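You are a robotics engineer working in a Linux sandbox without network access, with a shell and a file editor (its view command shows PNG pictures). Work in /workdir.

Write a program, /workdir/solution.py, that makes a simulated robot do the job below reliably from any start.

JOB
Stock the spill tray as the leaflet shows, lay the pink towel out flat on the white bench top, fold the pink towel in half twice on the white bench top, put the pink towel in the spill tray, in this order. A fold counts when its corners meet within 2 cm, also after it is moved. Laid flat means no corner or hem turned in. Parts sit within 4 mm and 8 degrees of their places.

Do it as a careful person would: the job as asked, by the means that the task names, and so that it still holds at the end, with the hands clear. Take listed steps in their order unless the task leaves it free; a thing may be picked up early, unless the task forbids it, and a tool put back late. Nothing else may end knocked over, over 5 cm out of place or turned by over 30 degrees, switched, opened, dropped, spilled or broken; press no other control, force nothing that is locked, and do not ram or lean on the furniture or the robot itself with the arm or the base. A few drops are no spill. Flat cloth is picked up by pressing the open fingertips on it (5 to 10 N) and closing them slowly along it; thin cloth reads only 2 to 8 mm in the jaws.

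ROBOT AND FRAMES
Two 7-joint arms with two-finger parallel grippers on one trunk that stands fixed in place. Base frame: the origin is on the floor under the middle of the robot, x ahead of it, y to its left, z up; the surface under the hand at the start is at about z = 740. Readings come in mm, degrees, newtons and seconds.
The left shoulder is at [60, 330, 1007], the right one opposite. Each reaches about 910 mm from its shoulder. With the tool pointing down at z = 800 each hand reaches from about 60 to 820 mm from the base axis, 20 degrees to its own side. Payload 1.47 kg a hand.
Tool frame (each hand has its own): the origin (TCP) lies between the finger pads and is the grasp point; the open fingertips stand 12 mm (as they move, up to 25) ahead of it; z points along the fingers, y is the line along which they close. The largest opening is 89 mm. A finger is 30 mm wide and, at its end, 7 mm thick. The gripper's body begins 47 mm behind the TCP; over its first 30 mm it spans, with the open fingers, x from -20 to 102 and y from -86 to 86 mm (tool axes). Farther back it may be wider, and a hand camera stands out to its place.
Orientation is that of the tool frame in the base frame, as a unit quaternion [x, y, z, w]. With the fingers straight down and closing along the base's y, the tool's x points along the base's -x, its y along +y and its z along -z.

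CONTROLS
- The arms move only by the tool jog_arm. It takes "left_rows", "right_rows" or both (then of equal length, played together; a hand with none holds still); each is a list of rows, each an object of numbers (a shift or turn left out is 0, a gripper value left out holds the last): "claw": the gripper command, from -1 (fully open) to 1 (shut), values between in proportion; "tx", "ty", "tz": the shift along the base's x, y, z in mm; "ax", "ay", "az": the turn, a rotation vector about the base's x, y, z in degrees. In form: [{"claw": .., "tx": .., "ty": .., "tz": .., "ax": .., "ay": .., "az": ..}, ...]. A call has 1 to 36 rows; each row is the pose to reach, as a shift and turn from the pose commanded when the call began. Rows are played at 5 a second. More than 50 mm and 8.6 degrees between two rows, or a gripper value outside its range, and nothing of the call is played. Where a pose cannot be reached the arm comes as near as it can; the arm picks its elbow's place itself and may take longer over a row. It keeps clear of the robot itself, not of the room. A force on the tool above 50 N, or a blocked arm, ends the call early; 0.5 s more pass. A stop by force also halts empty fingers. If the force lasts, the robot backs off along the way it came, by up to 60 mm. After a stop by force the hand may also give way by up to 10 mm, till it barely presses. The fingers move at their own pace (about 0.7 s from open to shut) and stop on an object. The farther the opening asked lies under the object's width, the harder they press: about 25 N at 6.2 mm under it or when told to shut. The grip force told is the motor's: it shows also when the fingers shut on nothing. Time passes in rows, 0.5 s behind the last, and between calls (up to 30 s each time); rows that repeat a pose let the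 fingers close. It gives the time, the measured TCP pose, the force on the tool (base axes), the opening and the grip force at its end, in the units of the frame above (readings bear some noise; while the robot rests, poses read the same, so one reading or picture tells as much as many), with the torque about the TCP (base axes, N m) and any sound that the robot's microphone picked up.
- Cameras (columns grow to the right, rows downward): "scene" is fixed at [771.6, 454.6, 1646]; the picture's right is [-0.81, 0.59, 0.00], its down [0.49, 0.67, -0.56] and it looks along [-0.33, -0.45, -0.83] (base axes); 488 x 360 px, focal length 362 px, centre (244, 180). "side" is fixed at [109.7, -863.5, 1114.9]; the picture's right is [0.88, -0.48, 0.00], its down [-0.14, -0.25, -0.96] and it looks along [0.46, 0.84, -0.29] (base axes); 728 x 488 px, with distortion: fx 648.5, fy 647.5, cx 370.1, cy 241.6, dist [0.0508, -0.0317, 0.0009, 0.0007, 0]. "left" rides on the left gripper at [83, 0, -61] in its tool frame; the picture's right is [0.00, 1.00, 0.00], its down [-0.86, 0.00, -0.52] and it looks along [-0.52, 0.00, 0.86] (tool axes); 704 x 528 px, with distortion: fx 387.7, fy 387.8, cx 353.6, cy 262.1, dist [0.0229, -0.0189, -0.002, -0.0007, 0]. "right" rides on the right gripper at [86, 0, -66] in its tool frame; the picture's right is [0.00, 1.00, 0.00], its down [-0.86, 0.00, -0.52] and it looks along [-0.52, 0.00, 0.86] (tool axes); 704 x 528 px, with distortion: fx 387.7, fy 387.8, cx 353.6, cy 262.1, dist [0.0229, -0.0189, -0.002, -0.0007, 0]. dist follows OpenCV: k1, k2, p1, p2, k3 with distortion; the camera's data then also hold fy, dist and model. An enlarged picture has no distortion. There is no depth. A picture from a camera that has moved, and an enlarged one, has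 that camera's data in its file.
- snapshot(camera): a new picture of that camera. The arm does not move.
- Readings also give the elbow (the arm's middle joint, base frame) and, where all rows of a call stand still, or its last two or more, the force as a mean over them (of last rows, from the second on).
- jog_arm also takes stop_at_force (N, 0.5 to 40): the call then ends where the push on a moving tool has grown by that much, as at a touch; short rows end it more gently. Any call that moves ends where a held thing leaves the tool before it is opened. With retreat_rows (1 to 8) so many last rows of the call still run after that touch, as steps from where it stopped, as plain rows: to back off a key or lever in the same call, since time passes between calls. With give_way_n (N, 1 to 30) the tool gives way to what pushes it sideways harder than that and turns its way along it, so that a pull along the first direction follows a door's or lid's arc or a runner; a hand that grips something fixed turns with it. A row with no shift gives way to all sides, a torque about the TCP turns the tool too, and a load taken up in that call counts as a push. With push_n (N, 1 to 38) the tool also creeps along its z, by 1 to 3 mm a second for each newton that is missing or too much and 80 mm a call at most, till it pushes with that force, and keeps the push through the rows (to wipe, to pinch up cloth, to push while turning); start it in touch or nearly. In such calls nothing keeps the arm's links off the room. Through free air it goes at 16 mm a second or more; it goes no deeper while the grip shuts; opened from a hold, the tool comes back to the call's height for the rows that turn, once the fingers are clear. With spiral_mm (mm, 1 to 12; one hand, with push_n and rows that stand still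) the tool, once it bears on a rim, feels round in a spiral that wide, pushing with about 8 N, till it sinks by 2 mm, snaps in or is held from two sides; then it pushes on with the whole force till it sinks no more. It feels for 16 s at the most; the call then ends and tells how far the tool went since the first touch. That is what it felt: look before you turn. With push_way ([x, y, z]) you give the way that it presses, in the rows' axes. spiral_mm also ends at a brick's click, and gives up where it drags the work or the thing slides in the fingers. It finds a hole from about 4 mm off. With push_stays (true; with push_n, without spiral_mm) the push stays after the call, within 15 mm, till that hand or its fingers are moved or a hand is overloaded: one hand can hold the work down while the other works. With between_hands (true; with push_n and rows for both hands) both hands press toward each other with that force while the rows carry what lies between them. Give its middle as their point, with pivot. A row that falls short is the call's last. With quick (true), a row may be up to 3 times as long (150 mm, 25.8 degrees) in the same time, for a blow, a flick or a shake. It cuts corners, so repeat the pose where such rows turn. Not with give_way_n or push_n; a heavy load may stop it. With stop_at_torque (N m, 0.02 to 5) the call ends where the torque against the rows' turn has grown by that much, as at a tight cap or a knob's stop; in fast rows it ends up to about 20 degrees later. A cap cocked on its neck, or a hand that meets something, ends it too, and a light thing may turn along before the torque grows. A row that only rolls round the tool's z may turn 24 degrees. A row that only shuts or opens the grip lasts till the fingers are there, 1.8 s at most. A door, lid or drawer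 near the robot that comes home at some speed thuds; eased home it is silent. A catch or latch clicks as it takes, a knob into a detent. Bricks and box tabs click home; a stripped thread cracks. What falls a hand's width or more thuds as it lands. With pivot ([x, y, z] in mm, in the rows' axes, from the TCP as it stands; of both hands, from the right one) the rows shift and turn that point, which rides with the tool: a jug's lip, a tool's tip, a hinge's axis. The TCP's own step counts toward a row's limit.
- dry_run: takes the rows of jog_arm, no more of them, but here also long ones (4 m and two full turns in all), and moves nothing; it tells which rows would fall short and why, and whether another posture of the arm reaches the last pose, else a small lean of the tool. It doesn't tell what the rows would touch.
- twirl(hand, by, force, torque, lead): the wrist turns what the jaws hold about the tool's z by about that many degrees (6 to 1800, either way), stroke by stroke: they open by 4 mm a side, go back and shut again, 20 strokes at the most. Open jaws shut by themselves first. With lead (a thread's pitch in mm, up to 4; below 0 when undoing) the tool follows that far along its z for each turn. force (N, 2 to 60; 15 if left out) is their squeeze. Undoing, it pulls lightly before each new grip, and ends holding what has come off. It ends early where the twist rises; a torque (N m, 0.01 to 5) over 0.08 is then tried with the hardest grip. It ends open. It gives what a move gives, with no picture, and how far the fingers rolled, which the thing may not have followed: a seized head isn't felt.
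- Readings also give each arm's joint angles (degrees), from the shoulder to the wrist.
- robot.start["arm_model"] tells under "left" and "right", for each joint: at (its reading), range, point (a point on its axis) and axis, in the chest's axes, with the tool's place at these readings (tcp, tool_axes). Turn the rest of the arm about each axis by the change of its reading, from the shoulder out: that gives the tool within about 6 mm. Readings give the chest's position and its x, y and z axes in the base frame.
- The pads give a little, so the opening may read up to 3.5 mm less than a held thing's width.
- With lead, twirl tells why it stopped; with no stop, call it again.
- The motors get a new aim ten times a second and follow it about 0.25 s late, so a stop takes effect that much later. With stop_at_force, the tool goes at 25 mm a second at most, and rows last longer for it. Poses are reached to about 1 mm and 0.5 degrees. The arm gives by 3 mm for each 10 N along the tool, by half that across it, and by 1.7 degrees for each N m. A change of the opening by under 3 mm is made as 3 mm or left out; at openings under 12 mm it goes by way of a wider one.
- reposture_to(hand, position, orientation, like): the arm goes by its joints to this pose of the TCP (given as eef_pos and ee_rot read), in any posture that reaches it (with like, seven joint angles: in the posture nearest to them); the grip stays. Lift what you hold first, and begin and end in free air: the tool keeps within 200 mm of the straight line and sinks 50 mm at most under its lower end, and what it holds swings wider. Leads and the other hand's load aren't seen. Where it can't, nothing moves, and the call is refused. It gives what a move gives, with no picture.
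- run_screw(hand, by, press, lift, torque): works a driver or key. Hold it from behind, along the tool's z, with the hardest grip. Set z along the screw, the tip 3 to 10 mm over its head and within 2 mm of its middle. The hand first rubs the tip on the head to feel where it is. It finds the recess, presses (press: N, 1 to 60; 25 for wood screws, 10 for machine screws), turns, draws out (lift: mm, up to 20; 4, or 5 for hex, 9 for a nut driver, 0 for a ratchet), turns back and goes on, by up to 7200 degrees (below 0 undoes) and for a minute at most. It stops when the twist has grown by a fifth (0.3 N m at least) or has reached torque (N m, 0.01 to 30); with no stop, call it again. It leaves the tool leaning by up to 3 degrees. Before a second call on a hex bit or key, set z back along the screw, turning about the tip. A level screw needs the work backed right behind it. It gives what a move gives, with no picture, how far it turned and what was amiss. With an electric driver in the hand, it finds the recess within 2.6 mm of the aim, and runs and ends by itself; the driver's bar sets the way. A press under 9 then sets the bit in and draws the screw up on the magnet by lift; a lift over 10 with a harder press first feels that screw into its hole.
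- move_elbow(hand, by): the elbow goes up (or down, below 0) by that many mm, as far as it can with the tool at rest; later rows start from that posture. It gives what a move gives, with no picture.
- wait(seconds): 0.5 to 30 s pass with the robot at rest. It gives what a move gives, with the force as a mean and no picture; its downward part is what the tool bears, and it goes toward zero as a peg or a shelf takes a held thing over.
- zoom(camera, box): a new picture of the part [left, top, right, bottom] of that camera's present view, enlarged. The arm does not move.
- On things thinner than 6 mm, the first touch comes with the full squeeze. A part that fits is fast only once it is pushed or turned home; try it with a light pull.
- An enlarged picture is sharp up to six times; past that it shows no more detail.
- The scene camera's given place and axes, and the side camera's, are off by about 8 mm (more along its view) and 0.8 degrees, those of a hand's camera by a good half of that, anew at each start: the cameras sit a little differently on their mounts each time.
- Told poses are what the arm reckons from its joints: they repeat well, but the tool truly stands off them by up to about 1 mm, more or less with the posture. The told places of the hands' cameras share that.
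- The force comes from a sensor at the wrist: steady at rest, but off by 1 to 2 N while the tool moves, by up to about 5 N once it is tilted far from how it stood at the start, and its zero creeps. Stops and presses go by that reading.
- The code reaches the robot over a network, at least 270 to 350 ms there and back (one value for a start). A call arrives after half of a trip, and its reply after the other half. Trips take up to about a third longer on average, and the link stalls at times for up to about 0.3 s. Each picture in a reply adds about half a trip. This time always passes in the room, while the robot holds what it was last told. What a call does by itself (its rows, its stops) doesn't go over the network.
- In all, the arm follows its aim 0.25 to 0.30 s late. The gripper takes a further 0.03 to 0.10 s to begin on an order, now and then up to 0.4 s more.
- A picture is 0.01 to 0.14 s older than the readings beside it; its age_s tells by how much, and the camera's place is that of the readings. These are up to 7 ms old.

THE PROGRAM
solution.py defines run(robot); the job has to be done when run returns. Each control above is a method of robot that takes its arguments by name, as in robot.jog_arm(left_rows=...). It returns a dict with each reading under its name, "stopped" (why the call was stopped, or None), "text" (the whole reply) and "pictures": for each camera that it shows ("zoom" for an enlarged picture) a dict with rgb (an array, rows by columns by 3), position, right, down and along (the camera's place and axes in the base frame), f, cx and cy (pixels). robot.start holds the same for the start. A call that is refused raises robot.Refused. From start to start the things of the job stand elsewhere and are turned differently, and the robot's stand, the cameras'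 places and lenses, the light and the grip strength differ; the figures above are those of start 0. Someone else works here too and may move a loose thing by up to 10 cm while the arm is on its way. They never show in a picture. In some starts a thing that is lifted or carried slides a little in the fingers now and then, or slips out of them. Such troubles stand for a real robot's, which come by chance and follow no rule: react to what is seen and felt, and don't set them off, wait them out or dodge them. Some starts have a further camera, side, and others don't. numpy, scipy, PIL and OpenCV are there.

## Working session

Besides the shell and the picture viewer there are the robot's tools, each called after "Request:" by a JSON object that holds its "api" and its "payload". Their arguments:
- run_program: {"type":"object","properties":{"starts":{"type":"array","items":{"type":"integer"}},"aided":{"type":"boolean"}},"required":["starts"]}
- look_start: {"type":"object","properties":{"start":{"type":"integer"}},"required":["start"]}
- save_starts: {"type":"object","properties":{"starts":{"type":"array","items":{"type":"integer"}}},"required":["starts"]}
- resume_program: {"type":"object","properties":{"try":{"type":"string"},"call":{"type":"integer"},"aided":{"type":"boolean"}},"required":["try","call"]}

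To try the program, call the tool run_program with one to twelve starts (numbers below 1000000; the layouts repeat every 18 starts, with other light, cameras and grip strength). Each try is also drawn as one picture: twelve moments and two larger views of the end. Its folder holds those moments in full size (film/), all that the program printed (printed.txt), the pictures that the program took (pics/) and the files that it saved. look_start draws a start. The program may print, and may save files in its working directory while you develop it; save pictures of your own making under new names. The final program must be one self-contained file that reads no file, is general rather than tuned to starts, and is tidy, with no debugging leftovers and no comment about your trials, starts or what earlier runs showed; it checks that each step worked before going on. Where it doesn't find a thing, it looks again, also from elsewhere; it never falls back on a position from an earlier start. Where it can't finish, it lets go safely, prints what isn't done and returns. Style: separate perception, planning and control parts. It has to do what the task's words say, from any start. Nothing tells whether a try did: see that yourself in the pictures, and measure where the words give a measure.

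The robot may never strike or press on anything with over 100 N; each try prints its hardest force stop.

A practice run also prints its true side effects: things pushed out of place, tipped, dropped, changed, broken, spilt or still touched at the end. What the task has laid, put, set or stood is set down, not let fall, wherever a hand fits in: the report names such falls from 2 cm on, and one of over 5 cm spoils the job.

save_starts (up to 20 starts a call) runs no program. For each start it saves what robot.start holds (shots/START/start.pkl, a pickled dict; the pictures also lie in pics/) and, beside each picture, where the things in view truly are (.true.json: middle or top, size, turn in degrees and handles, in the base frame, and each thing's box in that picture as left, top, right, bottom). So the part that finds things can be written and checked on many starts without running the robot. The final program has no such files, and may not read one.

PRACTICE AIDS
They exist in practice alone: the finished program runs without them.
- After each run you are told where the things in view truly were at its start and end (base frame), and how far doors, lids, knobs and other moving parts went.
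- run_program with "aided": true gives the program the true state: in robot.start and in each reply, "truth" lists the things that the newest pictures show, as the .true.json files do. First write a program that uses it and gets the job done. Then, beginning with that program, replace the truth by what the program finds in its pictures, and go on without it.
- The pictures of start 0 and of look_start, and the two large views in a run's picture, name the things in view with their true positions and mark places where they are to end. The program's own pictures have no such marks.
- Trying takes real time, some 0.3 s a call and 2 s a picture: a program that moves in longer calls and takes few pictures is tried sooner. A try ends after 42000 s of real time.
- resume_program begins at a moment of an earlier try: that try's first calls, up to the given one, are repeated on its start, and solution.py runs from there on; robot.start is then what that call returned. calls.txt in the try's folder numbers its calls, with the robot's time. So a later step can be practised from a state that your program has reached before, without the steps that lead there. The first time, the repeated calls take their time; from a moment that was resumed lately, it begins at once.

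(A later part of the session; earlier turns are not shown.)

```bash
cd /workdir && cat src/e_cloth.py src/m_control.py
```

```text
# ======================================================================================
# Perception: the towel
# ======================================================================================

OUTLINE_STEP = 2.0
# Size and allowed misfit of the towel when flat, folded once and folded twice.
TOWEL_SHAPES = (((TOWEL_LONG, TOWEL_SHORT), (13.0, 16.0, 20.0)),
                ((TOWEL_LONG, TOWEL_SHORT / 2), (20.0, 18.0, 26.0)),
                ((TOWEL_LONG / 2 - 6, TOWEL_SHORT / 2), (30.0, 20.0, 26.0)))


@dataclass(frozen=True)
class Tip:
    """A spot where the towel's outline juts out. doubt is the log of the odds against its being a bare corner."""
    xy: np.ndarray
    inward: np.ndarray
    doubt: float


@dataclass(frozen=True)
class Cloth:
    """The towel's outline from above, evenly spaced and anticlockwise; seen is False where it may go on unseen."""
    outline: np.ndarray
    seen: np.ndarray
    view: View

    @property
    def is_whole(self):
        return self.seen.mean() > 0.985

    @property
    def middle(self):
        return middle_of(self.outline)

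    @property
    def cover(self):
        return area_of(self.outline) / (TOWEL_LONG * TOWEL_SHORT)

    @property
    def is_doubled(self):
        """Whether it lies roughly as if folded, so that what looks like one corner is two or four."""
        return any(np.all(np.less(self.misfit(size), (50, 26, 60))) for size, _ in TOWEL_SHAPES[1:])

    def tips(self):
        before, after = (np.degrees(np.arctan2(*(np.roll(self.outline, steps, 0) - self.outline).T[::-1]))
                         for steps in (14, -14))
        angles = (before - after) % 360
        peaks = (angles < 140) & (angles == ndimage.minimum_filter1d(angles, 25, mode="wrap")) & self.seen
        return [Tip(self.outline[k], heading(after[k] + angles[k] / 2), self.doubt_at(k)) for k in np.flatnonzero(peaks)]

    def doubt_at(self, index):
        """A corner is square and sharp, and the cloth about it is smooth; a fold's end is blunt, round or creased."""
        legs = [np.take(self.outline, index + side * np.arange(3, 14), 0, mode="wrap") - self.outline[index]
                for side in (-1, 1)]
        (first, first_foot), (second, second_foot) = (np.polyfit(np.arange(len(leg)), leg, 1) for leg in legs)
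        angle = (bearing(first) - bearing(second)) % 360
        if not 65 < angle < 150:
            return -0.3 if angle < 90 else 8.0
        meeting = first_foot + first * np.linalg.solve(np.array([first, -second]).T, second_foot - first_foot)[0]
        roundness = np.linalg.norm(self.outline - self.outline[index] - meeting, axis=1).min() * np.tan(np.radians(angle / 2))
        return float(1.0 + 0.084 * max(angle - 90, 0) + 1.05 * min(roundness, 12)
                     + 1.4 * np.log(creasing(self.view, self.outline[index])))

    def corners(self):
        """Its four outermost points, anticlockwise, the first two being the ends of a long side."""
        box = cv2.boxPoints(cv2.minAreaRect(self.outline.astype(np.float32)))
        along = unit(max(box[1] - box[0], box[2] - box[1], key=norm))
        return self.outline[np.argmax(self.outline @ (rectangle((2, 2)) @ [along, across(along)]).T, 0)]

    def misfit(self, size):
        """By how much it differs from a rectangle of this size: in its sides, its straightness and its diagonals."""
        corners = self.corners()
        sides = np.linalg.norm(np.roll(corners, -1, 0) - corners, axis=1)
        return (np.abs(sides - np.tile(size, 2)).max(), np.abs(outside_by(corners, self.outline)).max(),
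                abs(norm(corners[0] - corners[2]) - norm(corners[1] - corners[3])))

    def has_folds(self, count):
        """Whether it has the shape of the towel lying flat, or folded in half so many times."""
        size, slack = TOWEL_SHAPES[count]
        if count == 0 and (self.cover < 0.96 or sum(tip.doubt < 3.2 for tip in self.tips()) < 4):
            return False
        return bool(np.all(np.less(self.misfit(size), slack)))

    def side_facing(self, way):
        """The corners, beginning with the ends of the side that faces that way."""
        turns = [np.roll(self.corners(), -k, 0) for k in range(4)]
        return max(turns, key=lambda corners: unit(corners[0] + corners[1] - corners[2] - corners[3]) @ way)

    def edge_near(self, xy, outward):
        """The point of the outline that lies on the line through xy in that direction."""
        offsets = self.outline - xy
        near = (np.abs(offsets @ across(outward)) < 12) & (np.abs(offsets @ outward) < 45)
        return xy + outward * (np.median(offsets[near] @ outward) if near.any() else 0.0)

    def midway(self, xy, way, half):
        """The point half way between the two edges that lie about so far from xy, that way and the other."""
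        return (self.edge_near(xy + half * way, way) + self.edge_near(xy - half * way, -way)) / 2

    def shift_from(self, earlier, around, most=14):
        """How far the outline around a spot lies from an earlier one; None if it is not the same there."""
        points = self.outline[self.seen & (np.linalg.norm(self.outline - around, axis=1) < 110)]
        if len(points) < 25:
            return None
        shifts = LevelMap((-most - 2,) * 2, (most + 3,) * 2, 1.0).points.reshape(-1, 2)
        misses = np.minimum(cKDTree(earlier.outline).query(points[None] - shifts[:, None])[0], 10).mean(1)
        best = np.argmin(misses + 0.02 * np.linalg.norm(shifts, axis=1))
        return shifts[best] if misses[best] < 5.5 and norm(shifts[best]) < most else None


def towel_mask(view):
    mask = cv2.morphologyEx(tint_mask(view, PINK).astype(np.uint8), cv2.MORPH_OPEN, np.ones((2, 2)))
    return cv2.morphologyEx(mask, cv2.MORPH_CLOSE, np.ones((3, 3)))


def creasing(view, xy, radius=22.0):
    """How steeply the towel's shade changes about this spot."""
    if not hasattr(view, "creases"):
        shade = np.log(cv2.GaussianBlur(view.rgb.sum(2, dtype=np.float32), (0, 0), 1.0) + 10)
        rows, columns = np.nonzero(cv2.erode(towel_mask(view), np.ones((7, 7))))
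        view.creases = np.stack([columns, rows], 1), np.hypot(*np.gradient(shade))[rows, columns]
    pixels, slopes = view.creases
    point = at_height(xy, BENCH_Z + TOWEL_LAYER)
    near = np.linalg.norm(pixels - view.project(point), axis=1) < radius / view.pixel_size(point)
    return max(np.percentile(slopes[near], 95), 0.004) if near.sum() > 10 else 0.06


def spot_cloth(view, thickness=TOWEL_LAYER, level=BENCH_Z):
    """The towel in a picture, or None. Its outline is the foot of its near edges and the top of its far ones."""
    contours = cv2.findContours(towel_mask(view), cv2.RETR_EXTERNAL, cv2.CHAIN_APPROX_NONE)[0]
    if not contours:
        return None
    pixels = max(contours, key=cv2.contourArea)[:, 0].astype(float)
    feet, tops = (view.on_level(pixels, level + z)[:, :2] for z in (TOWEL_LAYER / 2, thickness - TOWEL_LAYER / 2))
    if not 50 ** 2 < area_of(feet) < 1000 ** 2:
        return None
    onward = ndimage.gaussian_filter1d(feet, 4, axis=0, order=1, mode="wrap")
    points = np.where(((across(onward.T).T * (feet - view.position[:2])).sum(1) < 0)[:, None], tops, feet)
    points = ndimage.gaussian_filter1d(points, 1, axis=0, mode="wrap")
    lengths = np.cumsum(np.linalg.norm(points - np.roll(points, 1, 0), axis=1))
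    x, y, seen = (np.interp(np.arange(0, lengths[-1], OUTLINE_STEP), lengths, values, period=lengths[-1])
                  for values in (*points.T, clear_pixels(view, pixels, 2)))
    return Cloth(np.stack([x, y], 1), seen > 0.99, view)

# ======================================================================================
# Control
# ======================================================================================

FULL_OPENING = 89.0
ROWS_PER_SECOND = 5.0
ROWS_PER_CALL = 36
TURN_PER_ROW = 8.0
TURN_PER_CALL = 140.0
FELL_SHORT = "the arm fell short"


def claw_for(opening):
    return float(np.clip(1 - 2 * opening / FULL_OPENING, -1, 1))


class Rig:
    """The robot's arms, grippers and cameras, in terms of poses and views."""

    def __init__(self, robot):
        self.robot = robot
        self.reading = robot.start
        self.mounts = {hand: np.zeros(6) for hand in HANDS}
        self.whites = {}

    def call(self, control, **arguments):
        reply = getattr(self.robot, control)(**arguments)
        if "left_eef_pos" in reply:
            self.reading = reply
        return reply

    def pose(self, hand):
        pos = np.array(self.reading[f"{hand}_eef_pos"], float)
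        axes = Rotation.from_quat(self.reading[f"{hand}_ee_rot"]).as_matrix()
        forearm = bearing(pos - self.reading[f"{hand}_elbow"])
        wound = forearm + SIDE[hand] * (self.reading[f"{hand}_joint angles"][6] + 180.0)
        return Pose.from_axes(pos, axes, wound)

    def opening(self, hand):
        return self.reading[f"{hand}_opening"]

    def is_gripping(self, hand):
        return self.reading[f"{hand}_gripper_force"] > 5 and self.opening(hand) > 1

    def force(self, hand):
        return np.array(self.reading.get(f"{hand}_mean force", self.reading[f"{hand}_ft_force"]), float)

    def look(self, camera):
        picture = self.call("snapshot", camera=camera)["pictures"][camera]
        white = self.whites.setdefault(camera, white_of(picture["rgb"]))
        if camera in HANDS:
            return View(picture, white, self.mounts[camera], self.pose(camera), self.opening(camera))
        return View(picture, white)

    def look_closely(self, hand, point, half):
        """An enlarged picture of what lies within so far of a point, or None if that is out of view."""
        view = self.look(hand)
        pixel, reach = view.project(point), half / view.pixel_size(point)
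        if not view.shows(pixel, reach / 2):
            return None
        box = np.clip(np.append(pixel - reach, pixel + reach), 0, view.rgb.shape[1::-1] * 2)
        picture = self.call("zoom", camera=hand, box=[int(edge) for edge in box])["pictures"]["zoom"]
        return View(picture, view.white, view.mount, view.hand_pose, view.opening)

    @staticmethod
    def row(start, pose, opening=None):
        turn = np.degrees(Rotation.from_matrix(pose.axes @ start.axes.T).as_rotvec())
        row = dict(zip(("tx", "ty", "tz", "ax", "ay", "az"), map(float, np.append(pose.pos - start.pos, turn))))
        if opening is not None:
            row["claw"] = claw_for(opening)
        return row

    def follow(self, paths, speed=220.0, openings=None, **options):
        """Take one or both hands through their waypoints, in step. Returns why it stopped early, or None."""
        openings = openings or {}
        last = {hand: self.pose(hand) for hand in paths}
        steps = []
        for waypoints in zip(*paths.values()):
            goal = dict(zip(paths, waypoints))
            count = max(rows_between(last[hand], goal[hand], speed) for hand in paths)
            steps += [{h: last[h].toward(goal[h], (k + 1) / count) for h in paths} for k in range(count)]
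            last = goal
        while steps:
            start = {hand: self.pose(hand) for hand in paths}
            count = 1
            while count < min(len(steps), ROWS_PER_CALL) and all(
                    turn_between(start[h], steps[count][h]) < TURN_PER_CALL for h in paths):
                count += 1
            rows = {f"{h}_rows": [self.row(start[h], step[h], openings.get(h)) for step in steps[:count]]
                    for h in paths}
            stopped = self.call("jog_arm", **rows, **options)["stopped"]
            if stopped:
                return stopped
            if not all(self.is_at(hand, steps[count - 1][hand], 12.0) for hand in paths):
                return FELL_SHORT
            steps = steps[count:]
        return None

    def move(self, hand, *waypoints, opening=None, **options):
        return self.follow({hand: waypoints}, openings={hand: opening}, **options)

    def play(self, paths, openings, repeat=1):
        """Go through poses that lie close together, each with its own opening and for so many rows."""
        self.call("jog_arm", **{f"{hand}_rows": [self.row(self.pose(hand), pose, opening)
                                                 for pose, opening in zip(poses, openings) for _ in range(repeat)]
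                                for hand, poses in paths.items()})

    def settle(self, hand, pose, tolerance=0.4):
        """Go the last little way to a pose."""
        for _ in range(2):
            if norm(self.pose(hand).pos - pose.pos) > tolerance:
                self.move(hand, pose, pose)

    def is_at(self, hand, pose, tolerance=6.0):
        now = self.pose(hand)
        return norm(now.pos - pose.pos) < tolerance and turn_between(now, pose) < 4

    def grip(self, openings):
        self.call("jog_arm", **{f"{hand}_rows": [{"claw": claw_for(opening)}] * 2 for hand, opening in openings.items()})

    def open_slowly(self, hands, opening):
        self.call("jog_arm", **{f"{hand}_rows": [{"claw": claw_for(step)} for step in np.linspace(
            min(self.opening(hand) + 10, opening), opening, 5)] for hand in hands})

    def press(self, hands, openings, push, drifts=None):
        """Keep these hands pushing along their fingers while they go through the openings.
        A hand's drift is its level shift for each millimetre that it has opened. True if a hand was overloaded."""
        def row(hand, opening):
            shift = max(opening - self.opening(hand), 0.0) * drifts[hand] if drifts else np.zeros(2)
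            return {"claw": claw_for(opening), "tx": float(shift[0]), "ty": float(shift[1])}

        rows = {f"{hand}_rows": [row(hand, step) for step in openings] for hand in hands}
        return "limit" in (self.call("jog_arm", push_n=push, **rows)["stopped"] or "")

    def reposture(self, hand, pose, elbow_out=False):
        """Go by the joints, into the posture with the elbow up and the forearm untwisted; or with the elbow a little
        to the side, from where the arm can stretch across the bench without the shoulder coming to its stop."""
        outward = bearing(pose.pos - SHOULDER[hand])
        like = np.array([-SIDE[hand] * outward, -15, 0, 110, 0, 85, SIDE[hand] * (pose.yaw - outward) - 180])
        if elbow_out:
            like += [-75, 35, 80, 0, -20, 0, 15]
        try:
            self.call("reposture_to", hand=hand, position=[float(v) for v in pose.pos], like=[float(v) for v in like],
                      orientation=[float(v) for v in Rotation.from_matrix(pose.axes).as_quat()])
        except self.robot.Refused:
            self.move(hand, pose)


def rows_between(first, second, speed):
    turns = Rotation.from_matrix([first.toward(second, share).axes for share in np.linspace(0, 1, 13)])
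    fastest = 12 * np.degrees((turns[1:] * turns[:-1].inv()).magnitude().max())
    return int(np.ceil(max(norm(second.pos - first.pos) * ROWS_PER_SECOND / speed, fastest / TURN_PER_ROW, 1.0)))
```

```bash
cd /workdir && cat src/p_bench.py src/q_stock.py
```

```text
# ======================================================================================
# The job: getting about and looking round
# ======================================================================================

def parking(hand):
    return Pose(np.array([340.0, 480.0 * SIDE[hand], HIGH_Z]), 200.0 * SIDE[hand])


class Worker:
    """Joins the rig and what is known of the bench."""

    def __init__(self, robot):
        self.rig = Rig(robot)
        self.world = World()

    def go(self, hand, goal, opening=None, load=None, but=()):
        """Take a hand to a pose, clear of all that is known. Returns why it stopped early, or None."""
        self.park(OTHER[hand])
        if load is None and self.rig.pose(hand).pos[2] > HIGH_Z - 10:
            self.swing_over(hand, goal)
        for last_try in (False, True):
            waypoints = route(hand, self.rig.pose(hand), goal, self.world, max(opening or 0.0, self.rig.opening(hand)),
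                              load, but)
            stopped = self.rig.move(hand, *waypoints, opening=opening, speed=220.0 if load is None else 110.0)
            if stopped != FELL_SHORT or last_try:
                return stopped
            self.swing_over(hand, goal)

    def swing_over(self, hand, goal, elbow_out=False):
        """Come to high above a pose, in the arm's easiest posture."""
        self.rise(hand)
        self.rig.reposture(hand, drawn_in(hand, goal.at_z(max(HIGH_Z, goal.pos[2]))), elbow_out)

    def rise(self, hand):
        pose = self.rig.pose(hand)
        if pose.pos[2] < HIGH_Z - 10:
            self.rig.move(hand, drawn_in(hand, pose.at_z(min(pose.pos[2] + 100, HIGH_Z))),
                          drawn_in(hand, pose.at_z(HIGH_Z)))

    def park(self, hand):
        if not self.rig.is_at(hand, parking(hand)):
            self.rise(hand)
            self.rig.reposture(hand, parking(hand))

    def look_from_above(self, hand, pose):
        self.park(OTHER[hand])
        self.rise(hand)
        if self.rig.is_at(hand, parking(hand)) or self.rig.move(hand, pose, opening=FULL_OPENING):
            self.rig.reposture(hand, pose)
        if self.rig.opening(hand) < FULL_OPENING - 5:
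            self.rig.grip({hand: FULL_OPENING})
        return self.rig.look(hand)

    def find_tray(self):
        """The tray's rough place, seen from above; the scene camera tells where to look first."""
        hint = self.world.tray or spot_tray(self.rig.look("scene"))
        spots = ([hint.xy] if hint else []) + [np.array([480.0, y]) for y in (-300.0, -30.0, -560.0)]
        for _ in range(7):
            xy = spots.pop(0) if spots else np.array([480.0, -300.0])
            middle = at_height(xy, TRAY_TOP)
            view = self.look_from_above("right", viewing("right", middle, 430, middle_yaw("right", middle), slant=25))
            tray = spot_tray(view)
            if tray is not None and norm(tray.xy - xy) < 50:
                return fit_tray([view], tray, hiding=replace(self.world, tray=tray).stocked_solids())[0]
            if tray is not None:
                spots.insert(0, tray.xy)
        raise Trouble("the tray was not found")

    def calibrate_right(self):
        """See the tray from all round with the right hand, which gives its place and the camera's mount."""
        for _ in range(3):
            tray = self.find_tray()
            middle = at_height(tray.xy, TRAY_TOP)
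            views = [self.look_from_above("right", viewing("right", middle, height,
                                                           middle_yaw("right", middle) + turn, aside, slant))
                     for turn, height, aside, slant in ((-125, 420, 110, 20), (-45, 350, -90, 18),
                                                        (45, 430, -120, 24), (125, 350, 90, 18))]
            places = [place for place in (spot_tray(view, tray) for view in views) if place is not None]
            if len(places) < 3:
                continue
            rough = Place(np.median([p.xy for p in places], 0),
                          tray.yaw + np.median([wrap(p.yaw - tray.yaw) for p in places]))
            tray, mount, share = fit_tray(views, rough, free_mount=True)
            if share > 0.5:
                self.world.tray, self.rig.mounts["right"] = tray, mount
                return views
        raise Trouble("the tray could not be measured")

    def calibrate_left(self):
        """The left camera's mount, from the tray's known place."""
        middle = at_height(self.world.tray.xy, TRAY_TOP)
        views = [self.look_from_above("left", aiming("left", middle + shift, middle, twist, slant))
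                 for shift, twist, slant in (([-30, 260, 330], 22, 20), ([-90, 170, 290], -22, 20))]
        rough = spot_tray(views[-1], self.world.tray)
        if rough is not None and norm(rough.xy - self.world.tray.xy) < 22:
            _, mount, share = fit_tray(views, self.world.tray, place_doubt=0.0, free_mount=True)
            if share > 0.45:
                self.rig.mounts["left"] = mount
                return views
        return None

    def survey(self):
        """Calibrate the hand cameras and find everything on the bench."""
        for hand in HANDS:
            self.park(hand)
        for _ in range(3):
            views = self.calibrate_right()
            more = self.calibrate_left()
            if more:
                break
        else:
            raise Trouble("the left camera could not be calibrated")
        views += more + self.sweep("left") + [self.rig.look("scene")]
        self.world.leaflet = spot_leaflet(views, self.world.tray)
        self.world.front_x = spot_front_edge(views[:-1], self.world.tray)
        if self.world.leaflet is None or self.world.front_x is None:
            raise Trouble("the leaflet or the bench's edge was not found")
        self.note_things(views)

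    def sweep(self, hand):
        """Pictures of a hand's half of the bench."""
        views = []
        for y in (170.0, 460.0):
            pos = np.array([540.0, SIDE[hand] * y, 1130.0])
            views.append(self.look_from_above(hand, drawn_in(hand, Pose(pos, SIDE[hand] * 270.0))))
        return views

    def note_things(self, views, items=KIT, fallen=False):
        """Take the towel and these items to be where most of the pictures agree that they are."""
        world = self.world
        cloths = [cloth for cloth in map(spot_cloth, views) if cloth is not None and cloth.is_whole]
        if cloths:
            world.towel = hull_of(cloths[0].outline)
        for item in items:
            votes = [(score ** 3 * (1.0 if view.hand_pose else 0.5), index, frame) for index, view in enumerate(views)
                     for score, frame in spot_item(view, item, world.levels_at, fallen)[:3] if score > 0.55]
            support = [weight + sum({i: w for w, i, f in reversed(votes) if norm(f.pos - frame.pos) < 40}.values())
                       for weight, _, frame in votes]
            if votes:
                world.loose[item] = votes[int(np.argmax(support))][2]


# ======================================================================================
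# The job: stocking the tray
# ======================================================================================

PECKS = 2.3 * np.array([(0, 0), (1, 0), (-1, 0), (0, 1), (0, -1), (1, 1), (-1, -1), (1, -1), (-1, 1), (2, 0), (-2, 0)])


class Stocker:
    def __init__(self, worker):
        self.worker, self.rig, self.world = worker, worker.rig, worker.world

    def stock(self, item):
        """Seat an item in its pocket; if it cannot be taken for that as it is, first set it where it can."""
        for _ in range(14):
            if item in self.world.stocked:
                return
            if item not in self.world.loose:
                self.search(item)
            direct = grasps(self.world, "right", item, self.world.loose[item], for_pocket=True)
            if not direct:
                if not self.shift(item):
                    self.make_room(item)
                continue
            grasp = self.take(item, direct[0], True)
            if grasp is not None:
                self.seat(item, grasp)
        raise Trouble(f"the {item.name} is not in its pocket")

    def shift(self, item):
        """Have either hand set the item down in a better place. False if neither can get at it."""
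        options = [grasp for hand in HANDS for grasp in grasps(self.world, hand, item, self.world.loose[item])]
        grasp = self.take(item, min(options, key=lambda option: option.cost), False) if options else None
        if grasp is not None:
            self.relay(item, grasp)
        return bool(options)

    def make_room(self, item):
        """Set aside a neighbour of an item that no hand can get at; failing that, draw a lying one into the open.
        It is then looked for again."""
        loose = self.world.loose
        distances = {other: norm(frame.pos - loose[item].pos) for other, frame in loose.items() if other != item}
        if not any(self.shift(other) for other in sorted(distances, key=distances.get) if distances[other] < 130):
            frame = loose.pop(item)
            plan = None if frame.is_upright else dragging(self.world, item, frame)
            if plan:
                self.drag(*plan)

    def drag(self, hand, pose, shift):
        self.worker.go(hand, pose.shifted(60 * UP), 0.0)
        if self.rig.move(hand, pose.shifted(-14 * UP), stop_at_force=3, speed=25):
            self.rig.move(hand, self.rig.pose(hand).shifted(shift), speed=25)
        self.rig.move(hand, self.rig.pose(hand).shifted(90 * UP), speed=80)

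    def search(self, item):
        for hand in sorted(HANDS, key=lambda h: self.rig.is_at(h, parking(h))):
            self.worker.note_things(self.worker.sweep(hand) + [self.rig.look("scene")], [item], fallen=True)
            if item in self.world.loose:
                return
        raise Trouble(f"the {item.name} was not found")

    def measure(self, hand, item):
        """Look at an item from where the hand is and note it as stocked, loose or lost. Returns a loose one's pose."""
        view = self.rig.look(hand)
        before = self.world.loose.pop(item, None)
        self.follow_others(view)
        if is_seated(view, item, self.world.pocket(item)):
            self.world.stocked.append(item)
            return None
        for score, frame in spot_item(view, item, self.world.levels_at, fallen=True)[:3]:
            share = score - 0.05
            if frame.is_upright:
                frame, share = fit_top(view, item, frame)
            if score > 0.55 and share > 0.5:
                self.world.loose[item] = as_before(view, item, frame, before)
                return self.world.loose[item]
        return None

    def follow_others(self, view):
        """Note where loose items that the picture shows clearly have been moved to."""
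        for item, before in self.world.loose.items():
            for score, frame in spot_item(view, item, self.world.levels_at, fallen=True)[:1]:
                if score > 0.8 and 12 < norm(item_middle(item, frame) - item_middle(item, before)) < 130:
                    self.world.loose[item] = frame

    def take(self, item, grasp, for_pocket):
        """Look, close in and grip. Returns the grasp as made, or None if the item was not as expected."""
        hand, expected = grasp.hand, self.world.loose[item]
        self.worker.go(hand, grasp.backed_off(LOOK_BACK), FULL_OPENING)
        frame = self.measure(hand, item)
        if frame is None or norm(frame.pos - expected.pos) > 20:
            return None
        options = [option for option in grasps(self.world, hand, item, frame, for_pocket)
                   if turn_between(option.pose, grasp.pose) < 25]
        if not options:
            return None
        grasp = min(options, key=lambda option: turn_between(option.pose, grasp.pose))
        self.rig.move(hand, grasp.backed_off(LOOK_BACK), grasp.backed_off(item.height - item.grip_height + 36.0))
        again = self.measure(hand, item)
        if again is not None and norm(item_middle(item, again) - item_middle(item, frame)) < 7:
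            if not self.rig.move(hand, grasp.pose, opening=grasp.opening, stop_at_force=7):
                self.rig.settle(hand, grasp.pose)
                self.rig.grip({hand: grasp.width + 6})
                self.rig.grip({hand: grasp.width - 7})
                if self.holds(grasp):
                    return grasp
            self.rig.grip({hand: grasp.opening})
        self.rig.move(hand, grasp.backed_off(LOOK_BACK))
        return None

    def holds(self, grasp):
        return abs(self.rig.opening(grasp.hand) - grasp.width + 0.5) < 3.5

    def carry(self, item, grasp, goal):
        """Take the held item to a pose. If it is lost on the way, rise and look for it."""
        self.worker.go(grasp.hand, goal, load=grasp.held.to_base(item_solid(item)), but=[item])
        return self.still_holds(item, grasp)

    def still_holds(self, item, grasp):
        if self.holds(grasp):
            return True
        pose = self.rig.pose(grasp.hand)
        self.rig.move(grasp.hand, drawn_in(grasp.hand, pose.shifted(60 * UP)), opening=grasp.opening)
        self.worker.look_from_above(grasp.hand, viewing(grasp.hand, at_height(pose.pos, BENCH_Z), 400, pose.yaw))
        self.measure(grasp.hand, item)
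        return False

    def as_held(self, item, grasp):
        """The grasp as it now is, seen by the hand's camera."""
        return replace(grasp, pose=self.rig.pose(grasp.hand),
                       held=spot_in_hand(self.rig.look(grasp.hand), item, grasp.held))

    def relay(self, item, grasp):
        """Set the held item down where the right hand can take it better."""
        hand = grasp.hand
        goal = relay_pose(self.world, item, grasp)
        if not self.carry(item, grasp, goal.shifted(50 * UP)):
            return
        self.rig.move(hand, goal.shifted(-12 * UP), stop_at_force=3, speed=25)
        if self.still_holds(item, grasp):
            self.rig.grip({hand: grasp.opening})
            grasp = replace(grasp, pose=self.rig.pose(hand))
            frame = grasp.pose.carrying(grasp.held)
            self.world.loose[item] = resting(item, item_middle(item, frame)[:2], frame.axes)
            self.rig.move(hand, grasp.backed_off(LOOK_BACK))

    def check_tray(self, item, grasp):
        """Refine the tray's place from a picture past the held item. False if the tray is no longer there."""
        view = self.rig.look("right")
        hiding = self.world.stocked_solids() + [view.hand_pose.carrying(grasp.held).to_base(item_solid(item))]
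        tray = refine_tray(view, self.world.tray, hiding)
        self.world.tray = tray or self.world.tray
        return tray is not None

    def bring_to_pocket(self, item, grasp):
        """Bring the held item over its pocket, along the rack's free part. Returns the grasp as it then is, or None."""
        over = pocket_pose(self.world, item).shifted((TRAY_TOP - TRAY_FLOOR + 50) * UP)
        if not self.carry(item, grasp, over.shifted(35 * heading(self.world.tray.yaw))):
            return None
        if not self.check_tray(item, grasp):
            self.relay(item, replace(grasp, pose=self.rig.pose("right")))
            self.world.tray = self.worker.find_tray()
            return None
        self.rig.move("right", pocket_pose(self.world, item).at_z(over.pos[2]), speed=60)
        return self.as_held(item, grasp) if self.still_holds(item, grasp) else None

    def seat(self, item, grasp):
        """Put the held item in its pocket and look at it there; if it will not go in, set it down again."""
        now = self.bring_to_pocket(item, grasp)
        if now is None:
            return
        swung = now.held.axes[:, 2] @ grasp.held.axes[:, 2] < 0.999
        if swung or not self.insert(item, grasp):
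            if self.still_holds(item, now):
                self.relay(item, replace(now, pose=self.rig.pose("right")))
            return
        self.rig.grip({"right": grasp.width + 16})
        self.rig.move("right", self.rig.pose("right").at_z(TRAY_FLOOR + item.grip_height + LOOK_BACK + 15))
        self.rig.grip({"right": FULL_OPENING})
        self.measure("right", item)

    def insert(self, item, grasp):
        """Lower the item till it bears; while that is on the pocket's rim, lift it and try beside. False if in vain."""
        seated = pocket_pose(self.world, item)
        over = z = self.rig.pose("right").pos[2]
        for offset in PECKS:
            goal = seated.shifted(turn2(self.world.tray.yaw) @ offset)
            self.rig.move("right", self.rig.pose("right").at_z(z), goal.at_z(z), goal.at_z(z), speed=40)
            self.rig.move("right", goal.shifted(-6 * UP), stop_at_force=4, speed=25)
            pose = self.rig.pose("right")
            if not self.holds(grasp):
                return True
            if pose.pos[2] < goal.pos[2] + 12 or pose.carrying(self.as_held(item, grasp).held).pos[2] < TRAY_FLOOR + 14:
                return True
            z = pose.pos[2] + 6
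        self.rig.move("right", self.rig.pose("right").at_z(over))
        return False
```

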